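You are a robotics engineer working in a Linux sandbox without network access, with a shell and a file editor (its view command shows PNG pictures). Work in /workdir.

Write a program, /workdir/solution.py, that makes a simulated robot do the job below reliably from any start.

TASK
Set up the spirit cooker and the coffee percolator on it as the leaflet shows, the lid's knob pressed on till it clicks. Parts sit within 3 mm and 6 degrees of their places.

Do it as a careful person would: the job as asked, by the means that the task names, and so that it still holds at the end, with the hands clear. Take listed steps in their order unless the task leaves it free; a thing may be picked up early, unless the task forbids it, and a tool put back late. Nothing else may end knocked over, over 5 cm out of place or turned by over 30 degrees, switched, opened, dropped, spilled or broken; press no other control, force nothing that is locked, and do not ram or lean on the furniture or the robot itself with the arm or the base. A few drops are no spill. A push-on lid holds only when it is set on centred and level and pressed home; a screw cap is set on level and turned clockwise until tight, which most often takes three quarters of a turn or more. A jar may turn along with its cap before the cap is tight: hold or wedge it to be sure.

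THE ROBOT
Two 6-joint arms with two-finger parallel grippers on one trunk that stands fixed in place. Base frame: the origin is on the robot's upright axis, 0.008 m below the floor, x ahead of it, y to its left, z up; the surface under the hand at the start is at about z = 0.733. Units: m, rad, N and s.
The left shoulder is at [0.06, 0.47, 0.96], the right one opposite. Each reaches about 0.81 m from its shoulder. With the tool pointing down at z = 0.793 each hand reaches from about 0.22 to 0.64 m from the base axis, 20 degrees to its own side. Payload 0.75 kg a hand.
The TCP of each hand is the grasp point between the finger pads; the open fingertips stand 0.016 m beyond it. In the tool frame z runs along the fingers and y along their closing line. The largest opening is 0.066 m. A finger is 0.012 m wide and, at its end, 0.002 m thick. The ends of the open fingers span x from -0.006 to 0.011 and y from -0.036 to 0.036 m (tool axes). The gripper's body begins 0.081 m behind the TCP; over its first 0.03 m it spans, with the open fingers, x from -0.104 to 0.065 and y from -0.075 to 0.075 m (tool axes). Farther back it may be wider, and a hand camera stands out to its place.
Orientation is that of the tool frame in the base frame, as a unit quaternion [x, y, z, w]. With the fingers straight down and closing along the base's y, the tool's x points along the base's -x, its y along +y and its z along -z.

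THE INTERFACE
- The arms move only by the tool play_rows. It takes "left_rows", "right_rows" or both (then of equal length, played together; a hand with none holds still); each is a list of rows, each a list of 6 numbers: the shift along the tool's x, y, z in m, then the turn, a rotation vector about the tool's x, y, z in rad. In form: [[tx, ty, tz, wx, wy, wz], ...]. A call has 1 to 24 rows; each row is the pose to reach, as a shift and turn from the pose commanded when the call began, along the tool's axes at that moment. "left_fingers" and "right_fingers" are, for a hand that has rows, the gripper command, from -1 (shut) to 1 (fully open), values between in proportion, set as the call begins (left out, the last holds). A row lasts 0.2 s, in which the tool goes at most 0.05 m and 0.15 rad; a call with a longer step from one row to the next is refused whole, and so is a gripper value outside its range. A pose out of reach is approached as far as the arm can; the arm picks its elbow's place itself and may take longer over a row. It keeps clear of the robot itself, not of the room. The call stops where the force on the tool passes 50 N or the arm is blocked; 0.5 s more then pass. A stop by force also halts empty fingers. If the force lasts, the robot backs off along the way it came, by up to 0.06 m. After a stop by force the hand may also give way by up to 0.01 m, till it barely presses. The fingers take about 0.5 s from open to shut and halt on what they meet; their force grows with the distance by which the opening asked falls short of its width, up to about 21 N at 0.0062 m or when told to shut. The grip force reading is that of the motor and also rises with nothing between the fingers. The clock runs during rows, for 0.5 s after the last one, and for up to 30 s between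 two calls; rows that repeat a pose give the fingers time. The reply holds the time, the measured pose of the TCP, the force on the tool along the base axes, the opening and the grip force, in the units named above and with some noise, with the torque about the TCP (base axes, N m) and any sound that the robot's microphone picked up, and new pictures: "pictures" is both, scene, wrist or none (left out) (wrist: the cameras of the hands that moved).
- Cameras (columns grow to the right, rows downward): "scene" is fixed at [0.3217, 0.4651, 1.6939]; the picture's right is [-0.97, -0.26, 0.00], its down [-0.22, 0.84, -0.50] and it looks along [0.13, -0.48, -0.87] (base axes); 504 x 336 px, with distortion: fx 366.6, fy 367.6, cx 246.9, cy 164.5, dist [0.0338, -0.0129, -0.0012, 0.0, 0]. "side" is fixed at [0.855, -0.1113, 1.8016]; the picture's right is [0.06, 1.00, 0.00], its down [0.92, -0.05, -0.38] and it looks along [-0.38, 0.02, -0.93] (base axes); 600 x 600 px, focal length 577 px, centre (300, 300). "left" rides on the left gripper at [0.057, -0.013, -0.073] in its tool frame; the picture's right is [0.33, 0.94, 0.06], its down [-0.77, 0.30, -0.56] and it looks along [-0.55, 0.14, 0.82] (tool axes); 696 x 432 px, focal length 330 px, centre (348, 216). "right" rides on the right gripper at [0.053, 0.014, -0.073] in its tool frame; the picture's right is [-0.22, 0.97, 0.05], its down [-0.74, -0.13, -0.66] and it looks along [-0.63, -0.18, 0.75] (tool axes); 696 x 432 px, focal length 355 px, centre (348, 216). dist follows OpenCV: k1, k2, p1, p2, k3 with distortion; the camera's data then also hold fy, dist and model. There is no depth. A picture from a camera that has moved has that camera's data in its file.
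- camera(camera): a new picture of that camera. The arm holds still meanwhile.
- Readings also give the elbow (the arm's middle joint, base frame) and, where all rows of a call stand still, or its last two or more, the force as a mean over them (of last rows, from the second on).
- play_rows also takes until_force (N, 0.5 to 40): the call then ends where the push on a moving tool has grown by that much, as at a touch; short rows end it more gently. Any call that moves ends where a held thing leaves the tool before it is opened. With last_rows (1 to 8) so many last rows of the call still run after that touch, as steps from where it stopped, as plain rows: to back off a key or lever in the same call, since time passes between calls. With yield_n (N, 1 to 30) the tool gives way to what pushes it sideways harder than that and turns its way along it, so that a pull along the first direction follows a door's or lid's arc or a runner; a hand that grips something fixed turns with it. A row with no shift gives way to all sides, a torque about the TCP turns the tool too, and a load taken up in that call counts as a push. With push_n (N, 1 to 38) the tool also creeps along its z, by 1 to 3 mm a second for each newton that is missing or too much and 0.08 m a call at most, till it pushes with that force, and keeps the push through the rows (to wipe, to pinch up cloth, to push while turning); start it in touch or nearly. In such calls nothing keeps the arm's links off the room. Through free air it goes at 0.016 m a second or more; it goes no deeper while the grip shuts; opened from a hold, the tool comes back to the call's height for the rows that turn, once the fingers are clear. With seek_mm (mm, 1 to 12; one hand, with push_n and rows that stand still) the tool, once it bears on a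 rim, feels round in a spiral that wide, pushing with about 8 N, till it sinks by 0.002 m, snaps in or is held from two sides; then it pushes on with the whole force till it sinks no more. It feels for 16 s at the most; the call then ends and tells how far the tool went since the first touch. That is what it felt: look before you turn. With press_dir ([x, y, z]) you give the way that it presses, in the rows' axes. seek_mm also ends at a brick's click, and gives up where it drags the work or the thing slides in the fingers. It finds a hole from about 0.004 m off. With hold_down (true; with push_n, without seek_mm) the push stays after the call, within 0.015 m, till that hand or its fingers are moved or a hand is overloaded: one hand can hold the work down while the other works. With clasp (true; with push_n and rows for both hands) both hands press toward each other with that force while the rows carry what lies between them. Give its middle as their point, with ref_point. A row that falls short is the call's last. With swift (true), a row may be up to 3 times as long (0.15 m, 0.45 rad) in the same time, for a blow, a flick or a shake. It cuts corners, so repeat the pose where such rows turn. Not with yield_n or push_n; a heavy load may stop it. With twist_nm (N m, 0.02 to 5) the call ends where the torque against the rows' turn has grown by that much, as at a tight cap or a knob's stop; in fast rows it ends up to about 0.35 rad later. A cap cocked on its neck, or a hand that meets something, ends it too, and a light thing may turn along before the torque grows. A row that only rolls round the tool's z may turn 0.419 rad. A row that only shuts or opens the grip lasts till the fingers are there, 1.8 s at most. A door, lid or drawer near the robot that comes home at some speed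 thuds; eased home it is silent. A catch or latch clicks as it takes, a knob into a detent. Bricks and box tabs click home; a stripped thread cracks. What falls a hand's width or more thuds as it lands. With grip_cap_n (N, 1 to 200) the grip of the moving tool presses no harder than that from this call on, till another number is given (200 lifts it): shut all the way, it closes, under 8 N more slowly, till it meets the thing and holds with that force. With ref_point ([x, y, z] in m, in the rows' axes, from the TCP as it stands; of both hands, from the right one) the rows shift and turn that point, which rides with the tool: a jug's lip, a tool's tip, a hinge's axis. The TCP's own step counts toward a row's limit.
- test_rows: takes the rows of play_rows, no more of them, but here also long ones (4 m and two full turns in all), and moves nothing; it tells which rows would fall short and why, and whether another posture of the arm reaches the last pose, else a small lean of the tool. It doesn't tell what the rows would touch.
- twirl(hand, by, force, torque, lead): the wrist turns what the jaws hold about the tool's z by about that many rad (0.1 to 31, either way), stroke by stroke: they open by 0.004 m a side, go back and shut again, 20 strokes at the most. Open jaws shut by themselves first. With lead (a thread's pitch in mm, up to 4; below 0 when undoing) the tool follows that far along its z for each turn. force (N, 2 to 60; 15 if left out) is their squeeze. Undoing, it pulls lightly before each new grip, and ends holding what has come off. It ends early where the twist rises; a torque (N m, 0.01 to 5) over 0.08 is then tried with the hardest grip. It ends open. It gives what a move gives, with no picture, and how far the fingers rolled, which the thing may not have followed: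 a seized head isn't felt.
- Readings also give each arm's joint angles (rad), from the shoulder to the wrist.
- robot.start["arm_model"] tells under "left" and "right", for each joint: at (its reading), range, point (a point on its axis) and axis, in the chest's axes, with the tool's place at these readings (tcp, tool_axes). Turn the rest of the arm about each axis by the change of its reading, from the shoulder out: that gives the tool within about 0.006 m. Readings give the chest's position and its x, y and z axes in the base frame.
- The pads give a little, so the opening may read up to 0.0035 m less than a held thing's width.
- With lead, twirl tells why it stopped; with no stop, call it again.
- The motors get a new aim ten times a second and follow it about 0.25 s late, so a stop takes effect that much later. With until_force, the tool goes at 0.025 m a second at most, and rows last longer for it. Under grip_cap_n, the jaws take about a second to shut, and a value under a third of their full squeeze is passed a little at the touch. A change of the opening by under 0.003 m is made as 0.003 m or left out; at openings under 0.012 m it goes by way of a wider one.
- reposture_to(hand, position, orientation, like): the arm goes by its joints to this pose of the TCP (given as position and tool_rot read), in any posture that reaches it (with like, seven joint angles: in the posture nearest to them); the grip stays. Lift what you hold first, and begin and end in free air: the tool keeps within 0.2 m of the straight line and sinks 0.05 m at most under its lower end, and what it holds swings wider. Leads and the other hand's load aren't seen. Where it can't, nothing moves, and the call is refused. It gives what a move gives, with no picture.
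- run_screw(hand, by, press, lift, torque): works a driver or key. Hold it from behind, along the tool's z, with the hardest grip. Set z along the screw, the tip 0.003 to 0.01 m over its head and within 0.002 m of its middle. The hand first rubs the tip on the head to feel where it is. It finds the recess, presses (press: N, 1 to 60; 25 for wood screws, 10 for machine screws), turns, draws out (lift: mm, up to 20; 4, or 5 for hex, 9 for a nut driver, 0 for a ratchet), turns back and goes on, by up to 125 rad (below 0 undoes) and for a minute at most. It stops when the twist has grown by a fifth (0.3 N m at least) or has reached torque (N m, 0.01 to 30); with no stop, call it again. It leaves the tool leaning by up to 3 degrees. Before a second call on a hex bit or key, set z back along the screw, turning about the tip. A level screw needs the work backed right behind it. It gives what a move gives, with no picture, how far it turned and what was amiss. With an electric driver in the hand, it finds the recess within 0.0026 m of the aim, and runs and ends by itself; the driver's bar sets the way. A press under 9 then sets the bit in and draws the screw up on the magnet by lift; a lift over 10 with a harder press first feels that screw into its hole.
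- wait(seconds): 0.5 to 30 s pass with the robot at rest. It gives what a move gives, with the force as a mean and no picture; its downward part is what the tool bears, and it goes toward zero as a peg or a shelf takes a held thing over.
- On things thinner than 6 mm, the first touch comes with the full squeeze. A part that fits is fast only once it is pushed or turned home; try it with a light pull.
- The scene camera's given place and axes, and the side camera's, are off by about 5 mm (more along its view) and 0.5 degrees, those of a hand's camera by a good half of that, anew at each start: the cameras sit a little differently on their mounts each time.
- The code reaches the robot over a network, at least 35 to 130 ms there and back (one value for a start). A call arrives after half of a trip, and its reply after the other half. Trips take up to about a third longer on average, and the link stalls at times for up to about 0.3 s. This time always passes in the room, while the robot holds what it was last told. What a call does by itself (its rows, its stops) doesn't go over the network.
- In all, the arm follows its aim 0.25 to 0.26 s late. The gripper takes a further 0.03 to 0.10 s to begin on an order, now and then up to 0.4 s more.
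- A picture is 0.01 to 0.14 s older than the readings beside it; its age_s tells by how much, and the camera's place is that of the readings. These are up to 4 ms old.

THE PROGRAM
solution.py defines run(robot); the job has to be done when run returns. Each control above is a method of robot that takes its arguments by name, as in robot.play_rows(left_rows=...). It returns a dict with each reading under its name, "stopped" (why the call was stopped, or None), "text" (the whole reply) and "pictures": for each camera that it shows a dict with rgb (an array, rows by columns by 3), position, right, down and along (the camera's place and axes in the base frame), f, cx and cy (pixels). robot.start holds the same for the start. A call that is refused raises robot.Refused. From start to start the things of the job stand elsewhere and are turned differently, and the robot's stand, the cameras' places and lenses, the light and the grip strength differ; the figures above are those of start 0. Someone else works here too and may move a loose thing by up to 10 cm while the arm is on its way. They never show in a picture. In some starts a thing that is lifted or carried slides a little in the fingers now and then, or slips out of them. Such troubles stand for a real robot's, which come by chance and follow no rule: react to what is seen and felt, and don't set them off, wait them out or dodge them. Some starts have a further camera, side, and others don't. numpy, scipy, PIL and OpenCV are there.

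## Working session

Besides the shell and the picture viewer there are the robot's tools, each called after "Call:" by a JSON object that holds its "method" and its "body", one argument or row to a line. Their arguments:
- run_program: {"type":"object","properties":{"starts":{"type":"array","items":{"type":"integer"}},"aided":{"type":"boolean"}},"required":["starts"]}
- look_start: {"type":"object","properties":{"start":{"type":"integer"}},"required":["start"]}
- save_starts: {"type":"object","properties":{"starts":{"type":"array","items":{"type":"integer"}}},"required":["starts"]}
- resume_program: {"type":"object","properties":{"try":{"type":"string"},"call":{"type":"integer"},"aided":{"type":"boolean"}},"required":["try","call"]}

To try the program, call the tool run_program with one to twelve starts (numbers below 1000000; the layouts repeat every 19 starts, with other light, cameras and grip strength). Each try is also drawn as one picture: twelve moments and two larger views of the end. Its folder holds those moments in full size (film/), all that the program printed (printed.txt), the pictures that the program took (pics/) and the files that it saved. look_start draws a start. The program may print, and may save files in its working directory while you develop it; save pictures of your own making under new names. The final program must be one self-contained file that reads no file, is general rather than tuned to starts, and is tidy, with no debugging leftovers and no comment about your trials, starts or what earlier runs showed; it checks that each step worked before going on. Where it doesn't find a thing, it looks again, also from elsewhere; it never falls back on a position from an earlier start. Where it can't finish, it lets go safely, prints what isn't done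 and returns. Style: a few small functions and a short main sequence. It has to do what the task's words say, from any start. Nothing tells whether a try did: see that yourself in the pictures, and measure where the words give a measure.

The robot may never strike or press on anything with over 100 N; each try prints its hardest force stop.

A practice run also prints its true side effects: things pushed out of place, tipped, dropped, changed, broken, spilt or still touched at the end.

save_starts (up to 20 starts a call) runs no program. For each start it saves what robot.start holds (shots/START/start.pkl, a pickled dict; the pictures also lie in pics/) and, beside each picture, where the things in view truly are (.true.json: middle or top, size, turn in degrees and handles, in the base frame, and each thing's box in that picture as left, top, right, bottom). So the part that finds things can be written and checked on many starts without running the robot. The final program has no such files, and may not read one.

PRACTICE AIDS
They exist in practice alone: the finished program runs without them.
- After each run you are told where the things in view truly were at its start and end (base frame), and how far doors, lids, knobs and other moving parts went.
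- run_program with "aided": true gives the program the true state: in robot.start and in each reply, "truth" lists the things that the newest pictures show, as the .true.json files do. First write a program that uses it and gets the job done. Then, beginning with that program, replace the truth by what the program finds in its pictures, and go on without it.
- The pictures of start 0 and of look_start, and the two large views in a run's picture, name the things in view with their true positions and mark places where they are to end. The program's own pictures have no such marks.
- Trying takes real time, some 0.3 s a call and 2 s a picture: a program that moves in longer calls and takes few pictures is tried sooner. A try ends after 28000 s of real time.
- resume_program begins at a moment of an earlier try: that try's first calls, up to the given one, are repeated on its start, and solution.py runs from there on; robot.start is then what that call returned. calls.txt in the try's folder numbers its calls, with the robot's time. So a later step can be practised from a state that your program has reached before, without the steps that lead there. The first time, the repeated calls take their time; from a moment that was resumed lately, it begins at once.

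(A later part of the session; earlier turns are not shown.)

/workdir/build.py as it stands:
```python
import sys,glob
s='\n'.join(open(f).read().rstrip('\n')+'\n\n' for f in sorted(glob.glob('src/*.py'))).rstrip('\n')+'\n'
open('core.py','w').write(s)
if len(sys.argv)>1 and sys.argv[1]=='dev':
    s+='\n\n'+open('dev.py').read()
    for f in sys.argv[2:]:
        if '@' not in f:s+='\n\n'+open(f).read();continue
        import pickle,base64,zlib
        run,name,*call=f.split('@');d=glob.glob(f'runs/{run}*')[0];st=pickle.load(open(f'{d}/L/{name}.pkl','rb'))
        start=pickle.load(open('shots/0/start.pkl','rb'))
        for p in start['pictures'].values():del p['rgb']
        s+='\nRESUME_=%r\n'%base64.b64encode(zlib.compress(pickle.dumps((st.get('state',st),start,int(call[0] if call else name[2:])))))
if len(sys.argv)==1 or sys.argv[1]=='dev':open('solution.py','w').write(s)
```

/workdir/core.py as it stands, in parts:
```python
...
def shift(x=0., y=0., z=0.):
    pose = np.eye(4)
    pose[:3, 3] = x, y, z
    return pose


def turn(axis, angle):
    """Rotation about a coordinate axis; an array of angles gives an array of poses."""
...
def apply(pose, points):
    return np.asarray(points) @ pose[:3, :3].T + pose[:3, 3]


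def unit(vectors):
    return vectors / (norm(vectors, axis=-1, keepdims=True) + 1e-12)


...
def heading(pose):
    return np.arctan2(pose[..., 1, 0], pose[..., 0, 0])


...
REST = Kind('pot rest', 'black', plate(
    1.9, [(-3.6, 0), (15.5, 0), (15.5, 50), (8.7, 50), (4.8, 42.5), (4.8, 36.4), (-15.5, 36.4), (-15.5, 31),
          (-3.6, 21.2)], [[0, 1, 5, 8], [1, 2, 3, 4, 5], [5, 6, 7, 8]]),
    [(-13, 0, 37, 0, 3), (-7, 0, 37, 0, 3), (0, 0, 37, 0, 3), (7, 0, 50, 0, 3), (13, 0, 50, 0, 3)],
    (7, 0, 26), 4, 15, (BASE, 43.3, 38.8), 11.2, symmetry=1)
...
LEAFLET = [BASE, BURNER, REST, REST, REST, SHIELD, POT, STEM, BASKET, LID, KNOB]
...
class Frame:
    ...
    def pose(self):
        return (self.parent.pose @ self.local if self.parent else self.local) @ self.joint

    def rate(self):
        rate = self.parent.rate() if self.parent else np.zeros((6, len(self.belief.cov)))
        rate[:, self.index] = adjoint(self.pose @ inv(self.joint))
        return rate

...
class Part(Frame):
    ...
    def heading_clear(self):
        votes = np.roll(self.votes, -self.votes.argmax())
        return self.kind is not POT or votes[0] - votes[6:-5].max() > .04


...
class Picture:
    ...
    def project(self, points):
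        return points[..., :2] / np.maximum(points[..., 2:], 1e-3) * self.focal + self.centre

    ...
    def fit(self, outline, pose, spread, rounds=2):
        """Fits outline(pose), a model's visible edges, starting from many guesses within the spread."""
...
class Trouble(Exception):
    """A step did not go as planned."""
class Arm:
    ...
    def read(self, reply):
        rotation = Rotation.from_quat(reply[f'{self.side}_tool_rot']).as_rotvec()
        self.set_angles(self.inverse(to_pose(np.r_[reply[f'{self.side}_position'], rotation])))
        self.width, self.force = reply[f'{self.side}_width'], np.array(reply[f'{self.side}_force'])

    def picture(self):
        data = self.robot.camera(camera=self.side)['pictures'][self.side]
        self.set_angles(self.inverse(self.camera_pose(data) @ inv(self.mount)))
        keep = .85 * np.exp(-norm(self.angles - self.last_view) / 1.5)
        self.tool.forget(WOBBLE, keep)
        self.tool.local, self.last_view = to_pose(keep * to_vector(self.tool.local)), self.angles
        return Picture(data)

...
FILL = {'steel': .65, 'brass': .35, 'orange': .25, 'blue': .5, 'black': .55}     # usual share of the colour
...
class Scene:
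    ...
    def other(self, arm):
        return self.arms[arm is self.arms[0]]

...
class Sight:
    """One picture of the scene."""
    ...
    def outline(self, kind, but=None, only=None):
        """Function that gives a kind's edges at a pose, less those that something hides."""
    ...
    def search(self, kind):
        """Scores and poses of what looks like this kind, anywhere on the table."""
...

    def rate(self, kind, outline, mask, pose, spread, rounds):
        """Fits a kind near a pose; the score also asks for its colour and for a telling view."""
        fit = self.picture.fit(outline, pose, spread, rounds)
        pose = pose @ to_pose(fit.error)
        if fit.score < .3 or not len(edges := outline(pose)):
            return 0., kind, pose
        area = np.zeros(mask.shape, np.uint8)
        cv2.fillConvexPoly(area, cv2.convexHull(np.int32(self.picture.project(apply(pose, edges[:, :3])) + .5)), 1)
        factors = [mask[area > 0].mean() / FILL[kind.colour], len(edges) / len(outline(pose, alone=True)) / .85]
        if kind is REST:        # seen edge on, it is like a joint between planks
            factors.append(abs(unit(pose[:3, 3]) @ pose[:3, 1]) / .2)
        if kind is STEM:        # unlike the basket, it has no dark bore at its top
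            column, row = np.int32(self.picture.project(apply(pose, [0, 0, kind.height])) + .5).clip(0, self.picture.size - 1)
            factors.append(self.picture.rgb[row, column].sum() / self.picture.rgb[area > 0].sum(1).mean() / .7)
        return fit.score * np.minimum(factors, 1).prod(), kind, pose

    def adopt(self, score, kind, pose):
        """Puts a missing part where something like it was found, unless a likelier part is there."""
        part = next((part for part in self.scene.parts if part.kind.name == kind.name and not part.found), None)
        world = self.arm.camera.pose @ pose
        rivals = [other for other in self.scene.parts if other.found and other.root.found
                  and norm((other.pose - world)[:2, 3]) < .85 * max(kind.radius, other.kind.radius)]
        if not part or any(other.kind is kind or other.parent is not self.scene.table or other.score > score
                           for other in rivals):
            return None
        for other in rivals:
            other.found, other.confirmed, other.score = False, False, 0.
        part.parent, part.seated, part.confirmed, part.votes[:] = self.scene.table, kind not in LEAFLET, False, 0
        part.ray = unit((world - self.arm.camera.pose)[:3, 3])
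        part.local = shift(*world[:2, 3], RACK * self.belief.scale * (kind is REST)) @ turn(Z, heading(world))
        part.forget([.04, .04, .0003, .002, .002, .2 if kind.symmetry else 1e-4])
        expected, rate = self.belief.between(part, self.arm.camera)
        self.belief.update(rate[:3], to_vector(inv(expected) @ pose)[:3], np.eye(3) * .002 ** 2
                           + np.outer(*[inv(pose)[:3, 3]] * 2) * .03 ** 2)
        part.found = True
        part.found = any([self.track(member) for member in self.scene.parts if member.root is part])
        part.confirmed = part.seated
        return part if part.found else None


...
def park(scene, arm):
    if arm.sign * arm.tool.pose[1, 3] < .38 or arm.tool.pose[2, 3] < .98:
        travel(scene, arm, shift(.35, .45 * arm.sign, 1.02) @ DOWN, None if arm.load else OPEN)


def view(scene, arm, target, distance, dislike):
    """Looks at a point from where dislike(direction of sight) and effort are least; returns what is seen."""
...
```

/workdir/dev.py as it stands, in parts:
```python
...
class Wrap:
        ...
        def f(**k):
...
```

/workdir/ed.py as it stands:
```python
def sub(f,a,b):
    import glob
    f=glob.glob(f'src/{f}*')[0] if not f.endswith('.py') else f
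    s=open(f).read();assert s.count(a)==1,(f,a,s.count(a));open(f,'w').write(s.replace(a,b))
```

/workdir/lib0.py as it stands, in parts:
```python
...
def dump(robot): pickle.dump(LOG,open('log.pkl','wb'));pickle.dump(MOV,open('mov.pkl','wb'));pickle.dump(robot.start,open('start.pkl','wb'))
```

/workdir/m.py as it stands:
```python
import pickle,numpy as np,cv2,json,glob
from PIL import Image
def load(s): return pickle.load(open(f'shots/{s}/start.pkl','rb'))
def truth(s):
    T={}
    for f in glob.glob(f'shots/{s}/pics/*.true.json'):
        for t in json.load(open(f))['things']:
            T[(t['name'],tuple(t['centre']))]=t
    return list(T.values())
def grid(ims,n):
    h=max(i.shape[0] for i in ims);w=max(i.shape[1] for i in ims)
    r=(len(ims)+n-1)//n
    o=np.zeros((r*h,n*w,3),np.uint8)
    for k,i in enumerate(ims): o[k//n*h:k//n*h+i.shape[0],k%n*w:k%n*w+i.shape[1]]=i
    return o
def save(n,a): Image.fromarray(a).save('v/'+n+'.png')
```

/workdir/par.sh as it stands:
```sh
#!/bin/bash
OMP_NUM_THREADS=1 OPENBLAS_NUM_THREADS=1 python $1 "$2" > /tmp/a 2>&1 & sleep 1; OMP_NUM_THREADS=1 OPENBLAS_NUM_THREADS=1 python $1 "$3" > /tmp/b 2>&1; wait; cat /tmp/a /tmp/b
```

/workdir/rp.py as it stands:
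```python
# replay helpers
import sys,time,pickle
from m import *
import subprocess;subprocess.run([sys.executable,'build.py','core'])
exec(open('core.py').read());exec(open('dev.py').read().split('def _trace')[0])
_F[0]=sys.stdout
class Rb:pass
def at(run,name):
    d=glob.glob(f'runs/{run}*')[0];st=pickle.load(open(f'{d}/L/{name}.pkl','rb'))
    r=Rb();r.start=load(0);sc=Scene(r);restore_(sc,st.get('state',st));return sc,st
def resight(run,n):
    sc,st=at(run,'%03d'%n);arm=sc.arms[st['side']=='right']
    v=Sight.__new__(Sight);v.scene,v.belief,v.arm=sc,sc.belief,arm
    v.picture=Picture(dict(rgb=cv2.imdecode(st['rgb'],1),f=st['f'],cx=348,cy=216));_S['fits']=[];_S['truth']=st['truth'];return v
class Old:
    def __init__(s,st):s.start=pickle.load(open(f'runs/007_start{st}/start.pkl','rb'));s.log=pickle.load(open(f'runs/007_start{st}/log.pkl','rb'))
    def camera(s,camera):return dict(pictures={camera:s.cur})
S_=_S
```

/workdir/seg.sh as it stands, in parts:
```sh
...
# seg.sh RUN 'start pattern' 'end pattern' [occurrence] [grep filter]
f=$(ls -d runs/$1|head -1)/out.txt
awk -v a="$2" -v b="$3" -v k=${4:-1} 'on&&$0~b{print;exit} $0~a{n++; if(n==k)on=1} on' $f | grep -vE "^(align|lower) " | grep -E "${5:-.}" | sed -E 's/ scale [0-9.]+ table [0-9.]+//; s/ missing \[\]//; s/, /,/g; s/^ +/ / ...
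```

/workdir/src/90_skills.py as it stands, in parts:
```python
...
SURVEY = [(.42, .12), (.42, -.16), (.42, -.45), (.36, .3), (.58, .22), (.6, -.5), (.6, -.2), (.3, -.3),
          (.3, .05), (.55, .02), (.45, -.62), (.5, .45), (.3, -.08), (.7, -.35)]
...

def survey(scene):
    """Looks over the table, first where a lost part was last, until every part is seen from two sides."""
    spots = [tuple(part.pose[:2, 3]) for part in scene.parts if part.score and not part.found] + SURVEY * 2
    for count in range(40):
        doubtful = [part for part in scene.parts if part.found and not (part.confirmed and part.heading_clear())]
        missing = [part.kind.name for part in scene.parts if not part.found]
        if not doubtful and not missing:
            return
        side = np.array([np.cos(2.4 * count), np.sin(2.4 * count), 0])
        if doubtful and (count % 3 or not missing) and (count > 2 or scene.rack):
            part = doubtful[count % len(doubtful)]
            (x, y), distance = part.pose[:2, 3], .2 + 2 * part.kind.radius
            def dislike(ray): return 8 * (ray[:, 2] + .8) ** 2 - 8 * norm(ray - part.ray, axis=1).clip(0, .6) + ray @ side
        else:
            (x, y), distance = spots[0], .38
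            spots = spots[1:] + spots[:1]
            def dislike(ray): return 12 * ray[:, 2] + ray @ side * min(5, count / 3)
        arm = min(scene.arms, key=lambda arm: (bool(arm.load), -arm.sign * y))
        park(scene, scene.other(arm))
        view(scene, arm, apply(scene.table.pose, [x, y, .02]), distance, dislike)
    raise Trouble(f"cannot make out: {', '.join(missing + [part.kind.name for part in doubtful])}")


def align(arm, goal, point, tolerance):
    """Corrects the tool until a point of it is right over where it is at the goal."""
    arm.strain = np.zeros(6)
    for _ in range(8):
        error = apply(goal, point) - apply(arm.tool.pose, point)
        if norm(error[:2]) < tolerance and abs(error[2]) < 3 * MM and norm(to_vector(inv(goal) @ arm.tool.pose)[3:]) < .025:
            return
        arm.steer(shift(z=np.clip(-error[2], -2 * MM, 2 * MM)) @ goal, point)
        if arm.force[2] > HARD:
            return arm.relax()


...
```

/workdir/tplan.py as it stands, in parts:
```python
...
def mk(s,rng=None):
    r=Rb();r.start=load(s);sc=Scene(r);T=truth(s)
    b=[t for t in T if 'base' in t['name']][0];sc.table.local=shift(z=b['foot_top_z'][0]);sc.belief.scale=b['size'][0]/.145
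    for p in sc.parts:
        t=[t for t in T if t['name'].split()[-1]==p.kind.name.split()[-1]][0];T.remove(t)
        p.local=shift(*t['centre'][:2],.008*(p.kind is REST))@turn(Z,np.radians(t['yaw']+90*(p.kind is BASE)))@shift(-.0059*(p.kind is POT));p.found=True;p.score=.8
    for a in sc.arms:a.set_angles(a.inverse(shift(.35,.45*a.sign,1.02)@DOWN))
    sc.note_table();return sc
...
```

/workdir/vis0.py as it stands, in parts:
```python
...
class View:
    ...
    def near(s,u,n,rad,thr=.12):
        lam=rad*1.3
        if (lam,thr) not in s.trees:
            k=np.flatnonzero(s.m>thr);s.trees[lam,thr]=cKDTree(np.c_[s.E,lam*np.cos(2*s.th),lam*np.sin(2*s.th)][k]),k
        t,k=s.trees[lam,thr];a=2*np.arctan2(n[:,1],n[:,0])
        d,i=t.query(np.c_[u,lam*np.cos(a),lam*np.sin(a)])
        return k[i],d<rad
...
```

View /workdir/v/a.png

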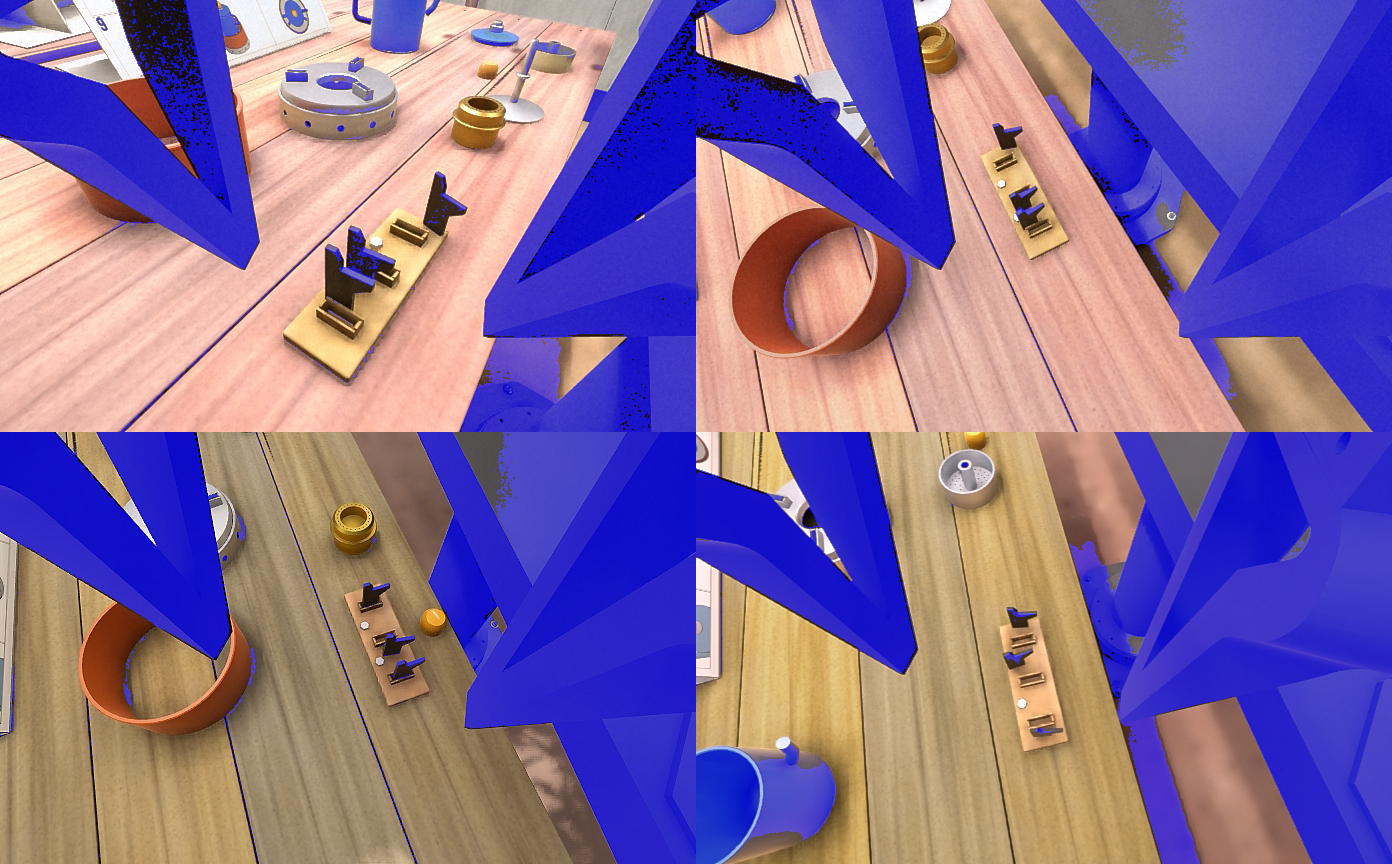

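```bash
cd /workdir && python - <<'E'
from ed import sub
sub('50',"(red < .48 * np.percentile(red, 85)) & (blue > .5 * red)}","np.maximum(red, blue) < .48 * np.percentile(red, 85)}")
sub('70',"""        factors = [mask[area > 0].mean() / FILL[kind.colour], len(edges) / len(outline(pose, alone=True)) / .85]
        if kind is REST:        # seen edge on, it is like a joint between planks
            factors.append(abs(unit(pose[:3, 3]) @ pose[:3, 1]) / .2)
""","""        factors = [mask[area > 0].mean() / FILL[kind.colour], len(edges) / len(outline(pose, alone=True)) / .85]
        if kind is REST:        # it stands out from a light ground; seen edge on, it is like a joint between planks
            around = cv2.dilate(area, np.ones((9, 9), np.uint8)) > area
            factors += [(1 - mask[around].mean()) / .6, abs(unit(pose[:3, 3]) @ pose[:3, 1]) / .2]
""")
E
cat > tb.py <<'E'
# search benchmark: python tb.py K (0/1 half) [kinds]
from rp import *
import inspect as _i,re,textwrap,os
src=open('core.py').read();a=src.index('    def rate(self, kind');b=src.index('    def adopt')
FE={}
exec(textwrap.dedent(src[a:b]).replace("    return fit.score * np","    FE[pose.tobytes()]=(fit.score,fit.length,factors)\n    return fit.score * np"));Sight.rate=rate
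SURE=.3
kinds=[k for k in dict.fromkeys(LEAFLET) if k.name.split()[-1] in os.environ.get('K',k.name).split()]
J=[]
for d in sorted(glob.glob('runs/01[45]_*')):
    L=open(d+'/out.txt').read();n=L[:L.index('pick ')].count('  look ')
    J+=[(d[5:],i) for i in np.unique(np.linspace(0,min(n-1,36),12).astype(int))]
R=[]
for run,n in J[int(sys.argv[1])::2]:
    v=resight(run+'/../'+run[:-1]+'['+run[-1]+']/../'+run+'/L/..',n) if 0 else resight(run,n)
    for k in kinds:
        t0=time.time();F=v.search(k);T=[t for t in S_['truth'] if t['name'].split()[-1]==k.name.split()[-1]];dt=time.time()-t0
        C=[]
        for s,_,p in sorted(F,key=lambda f:-f[0]):
            w=v.arm.camera.pose@p;c=apply(w,[0,0,k.height/2])
            if any(norm(c-x[3])<.85*k.radius for x in C):continue
            e=[norm(c-t['centre']) for t in T];i=int(np.argmin(e)) if T else -1
            C.append((s,FE[p.tobytes()],i if T and e[i]<.045 else -1,c,(np.degrees(heading(w))-T[i]['yaw']+180)%360-180 if T else 0))
        V=[]
        for t in T:
            p=inv(v.arm.camera.pose)@shift(*t['centre'][:2],t['foot_top_z'][0])@turn(Z,np.radians(t['yaw']));o=v.outline(k);V.append((len(o(p))/max(1,len(o(p,alone=True))),norm(p[:3,3])))
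        R.append((run,n,k.name,C,V,dt))
pickle.dump(R,open(f'/tmp/tb{sys.argv[1]}.pkl','wb'))
E
cat > tb2.py <<'E'
import pickle,numpy as np,sys
R=pickle.load(open('/tmp/tb0.pkl','rb'))+pickle.load(open('/tmp/tb1.pkl','rb'))
for k in dict.fromkeys(r[2] for r in R):
    X=[r for r in R if r[2]==k];hit=[];fp=[];miss=[];yaw=0
    for run,n,_,C,V,dt in X:
        nv=sum(v[0]>.85 and v[1]<.55 for v in V);tp=[c for c in C if c[2]>=0 and c[0]>.55];hit+=[1]*min(nv,len(tp))+[0]*max(0,nv-len(tp))
        if len(tp)<nv:miss+=[(run[:4]+run[9:],int(n),[(round(float(c[1][0]),2),np.round(c[1][2],1).tolist()) for c in C if c[2]>=0 and c[0]<=.55][:1])]
        fp+=[(run[:4]+run[9:],int(n),round(float(c[0]),2)) for c in C if c[2]<0 and c[0]>.55]+[(run[:4]+run[9:],int(n),'dup')]*max(0,len(tp)-len(V));yaw+=sum(abs(c[4])>25 for c in tp)*(k=='pot rest')
    print(k,'recall %d/%d'%(sum(hit),len(hit)),'fp',len(fp),'badyaw',yaw,'of',len(X),'t %.2f'%np.mean([r[5] for r in X]))
    if k.split()[-1] in sys.argv[1:]:print('  miss',miss[:14]);print('  fp',fp[:14])
E
sed -i "s/d=glob.glob(f'runs\/{run}\*')\[0\];st=pickle.load(open(f'{d}\/L\/{name}/d=sorted(glob.glob(f'runs\/{run}*'))[0];st=pickle.load(open(f'{d}\/L\/{name}/" rp.py; time ./par.sh tb.py 0 1; python tb2.py rest base
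```

```text
Still running in the background as job /tmp/bash_jobs.1000/1cfe849a06f2 (pid 5180).
```

```bash
cat /tmp/bash_jobs.1000/1cfe849a06f2/stdout | tr -d "'" | sed 's/, /,/g'
```

```text
base recall 26/26 fp 0 badyaw 0 of 184 t 1.22
  miss []
  fp []
burner recall 53/53 fp 4 badyaw 0 of 184 t 0.59
pot rest recall 132/191 fp 9 badyaw 1 of 184 t 3.87
  miss [(014_0,0,[]),(014_0,6,[]),(014_2,0,[]),(014_2,5,[]),(014_3,0,[]),(014_5,9,[]),(014_5,16,[]),(014_6,3,[]),(015_11,5,[]),(015_12,3,[]),(015_13,3,[]),(015_14,3,[]),(015_14,8,[]),(015_16,0,[])]
  fp [(015_10,15,0.58),(015_16,4,0.59),(015_16,4,0.57),(015_18,29,dup),(014_0,7,0.58),(014_0,7,0.58),(014_3,1,dup),(015_8,6,0.55),(015_8,6,0.55)]
wind shield recall 20/20 fp 0 badyaw 0 of 184 t 0.14
pot recall 25/26 fp 5 badyaw 0 of 184 t 0.54
stem recall 48/48 fp 36 badyaw 0 of 184 t 0.61
basket recall 41/41 fp 1 badyaw 0 of 184 t 0.76
lid recall 35/35 fp 3 badyaw 0 of 184 t 0.14
knob recall 46/47 fp 17 badyaw 0 of 184 t 0.33
```

```bash
cd /workdir && cat > t10.py <<'E'
from rp import *
ims=[]
for run,n in eval(sys.argv[1]):
    v=resight(run.replace('_','_start'),n);im=v.picture.rgb.astype(np.uint8).copy();U=[]
    im=cv2.resize(im,None,fx=2,fy=2,interpolation=cv2.INTER_CUBIC)
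    for t in S_['truth']:
        if 'rest' in t['name']:U.append(v.picture.project(apply(inv(v.arm.camera.pose),t['centre'])))
    for s,k,p in v.search(REST):
        u=np.int32((v.picture.project(apply(p,v.outline(k)(p)[:,:3]))+.5)*2);im[u[:,1],u[:,0]]=0,255,0
    c=np.int32(np.clip(np.mean(U,0)*2,200,[1392-200,864-200]));ims.append(im[c[1]-200:c[1]+200,c[0]-200:c[0]+200][::-1,::-1])
save('a',grid(ims,3))
E
python t10.py "[('015_12',3),('015_13',3),('014_0',0),('015_14',8),('014_5',9),('015_11',5)]"
```

```text
(no output)
```

View /workdir/v/a.png

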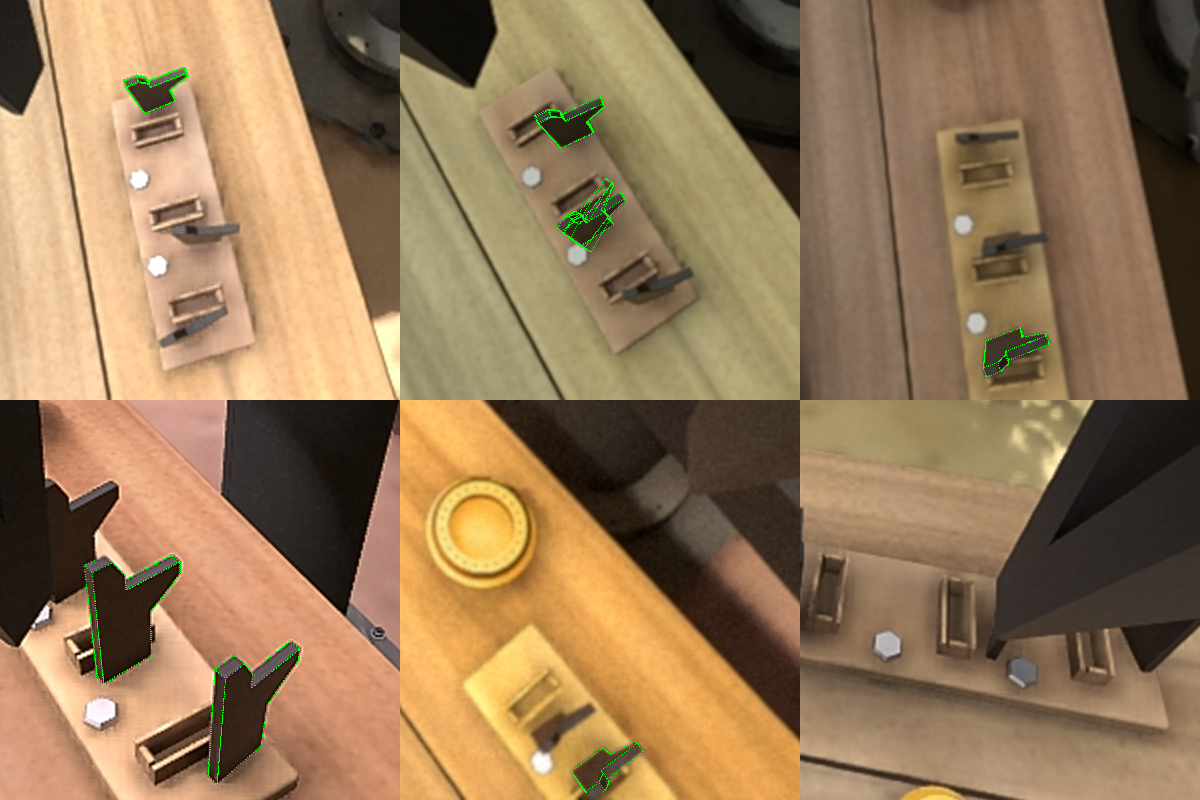

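```bash
cd /workdir && python - <<'E'
a=open('src/90_skills.py').read();i=a.index('def survey');j=a.index('def align')
open('src/90_skills.py','w').write(a[:i].rstrip()+'''
TOUCH, HARD = 5.5, 16       # N; upward force readings that the joints' friction does not explain


def survey(scene):
    """Looks over the table, first where a lost part was last, until every part is seen from two sides."""
    spots = [tuple(part.pose[:2, 3]) for part in scene.parts if part.score and not part.found] * 3 + SURVEY * 2
    for count in range(40):
        doubtful = [part for part in scene.parts if part.found and not (part.confirmed and part.heading_clear())]
        missing = [part.kind for part in scene.parts if not part.found]
        if not doubtful and not missing:
            return
        fellows = [part for part in scene.parts if part.found and part.kind in missing and not part.seated]
        side = np.array([np.cos(2.4 * count), np.sin(2.4 * count), 0])
        if (near := doubtful or fellows) and (count % 3 or not missing) and (count > 2 or scene.rack):
            part = near[count % len(near)]
            (x, y), distance = part.pose[:2, 3], .22 + 2 * part.kind.radius
            face = part.pose[:3, 1] * (part.kind is REST)

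            def dislike(ray):
                return 8 * ((ray[:, 2] + .8) ** 2 - norm(ray - part.ray, axis=1).clip(0, .6)
                            - abs(ray @ face).clip(0, .45)) + ray @ side
        else:
            (x, y), distance = spots[0], .38
            spots = spots[1:] + spots[:1]

            def dislike(ray):
                return 12 * ray[:, 2] + ray @ side * min(5, 1 + count / 2)
        arm = min(scene.arms, key=lambda arm: (bool(arm.load), -arm.sign * y))
        park(scene, scene.other(arm))
        view(scene, arm, apply(scene.table.pose, [x, y, .02]), distance, dislike)
    raise Trouble(f"cannot make out: {', '.join(kind.name for kind in missing + [part.kind for part in doubtful])}")


'''+a[j:])
E
python build.py dev
```

```text
(no output)
```

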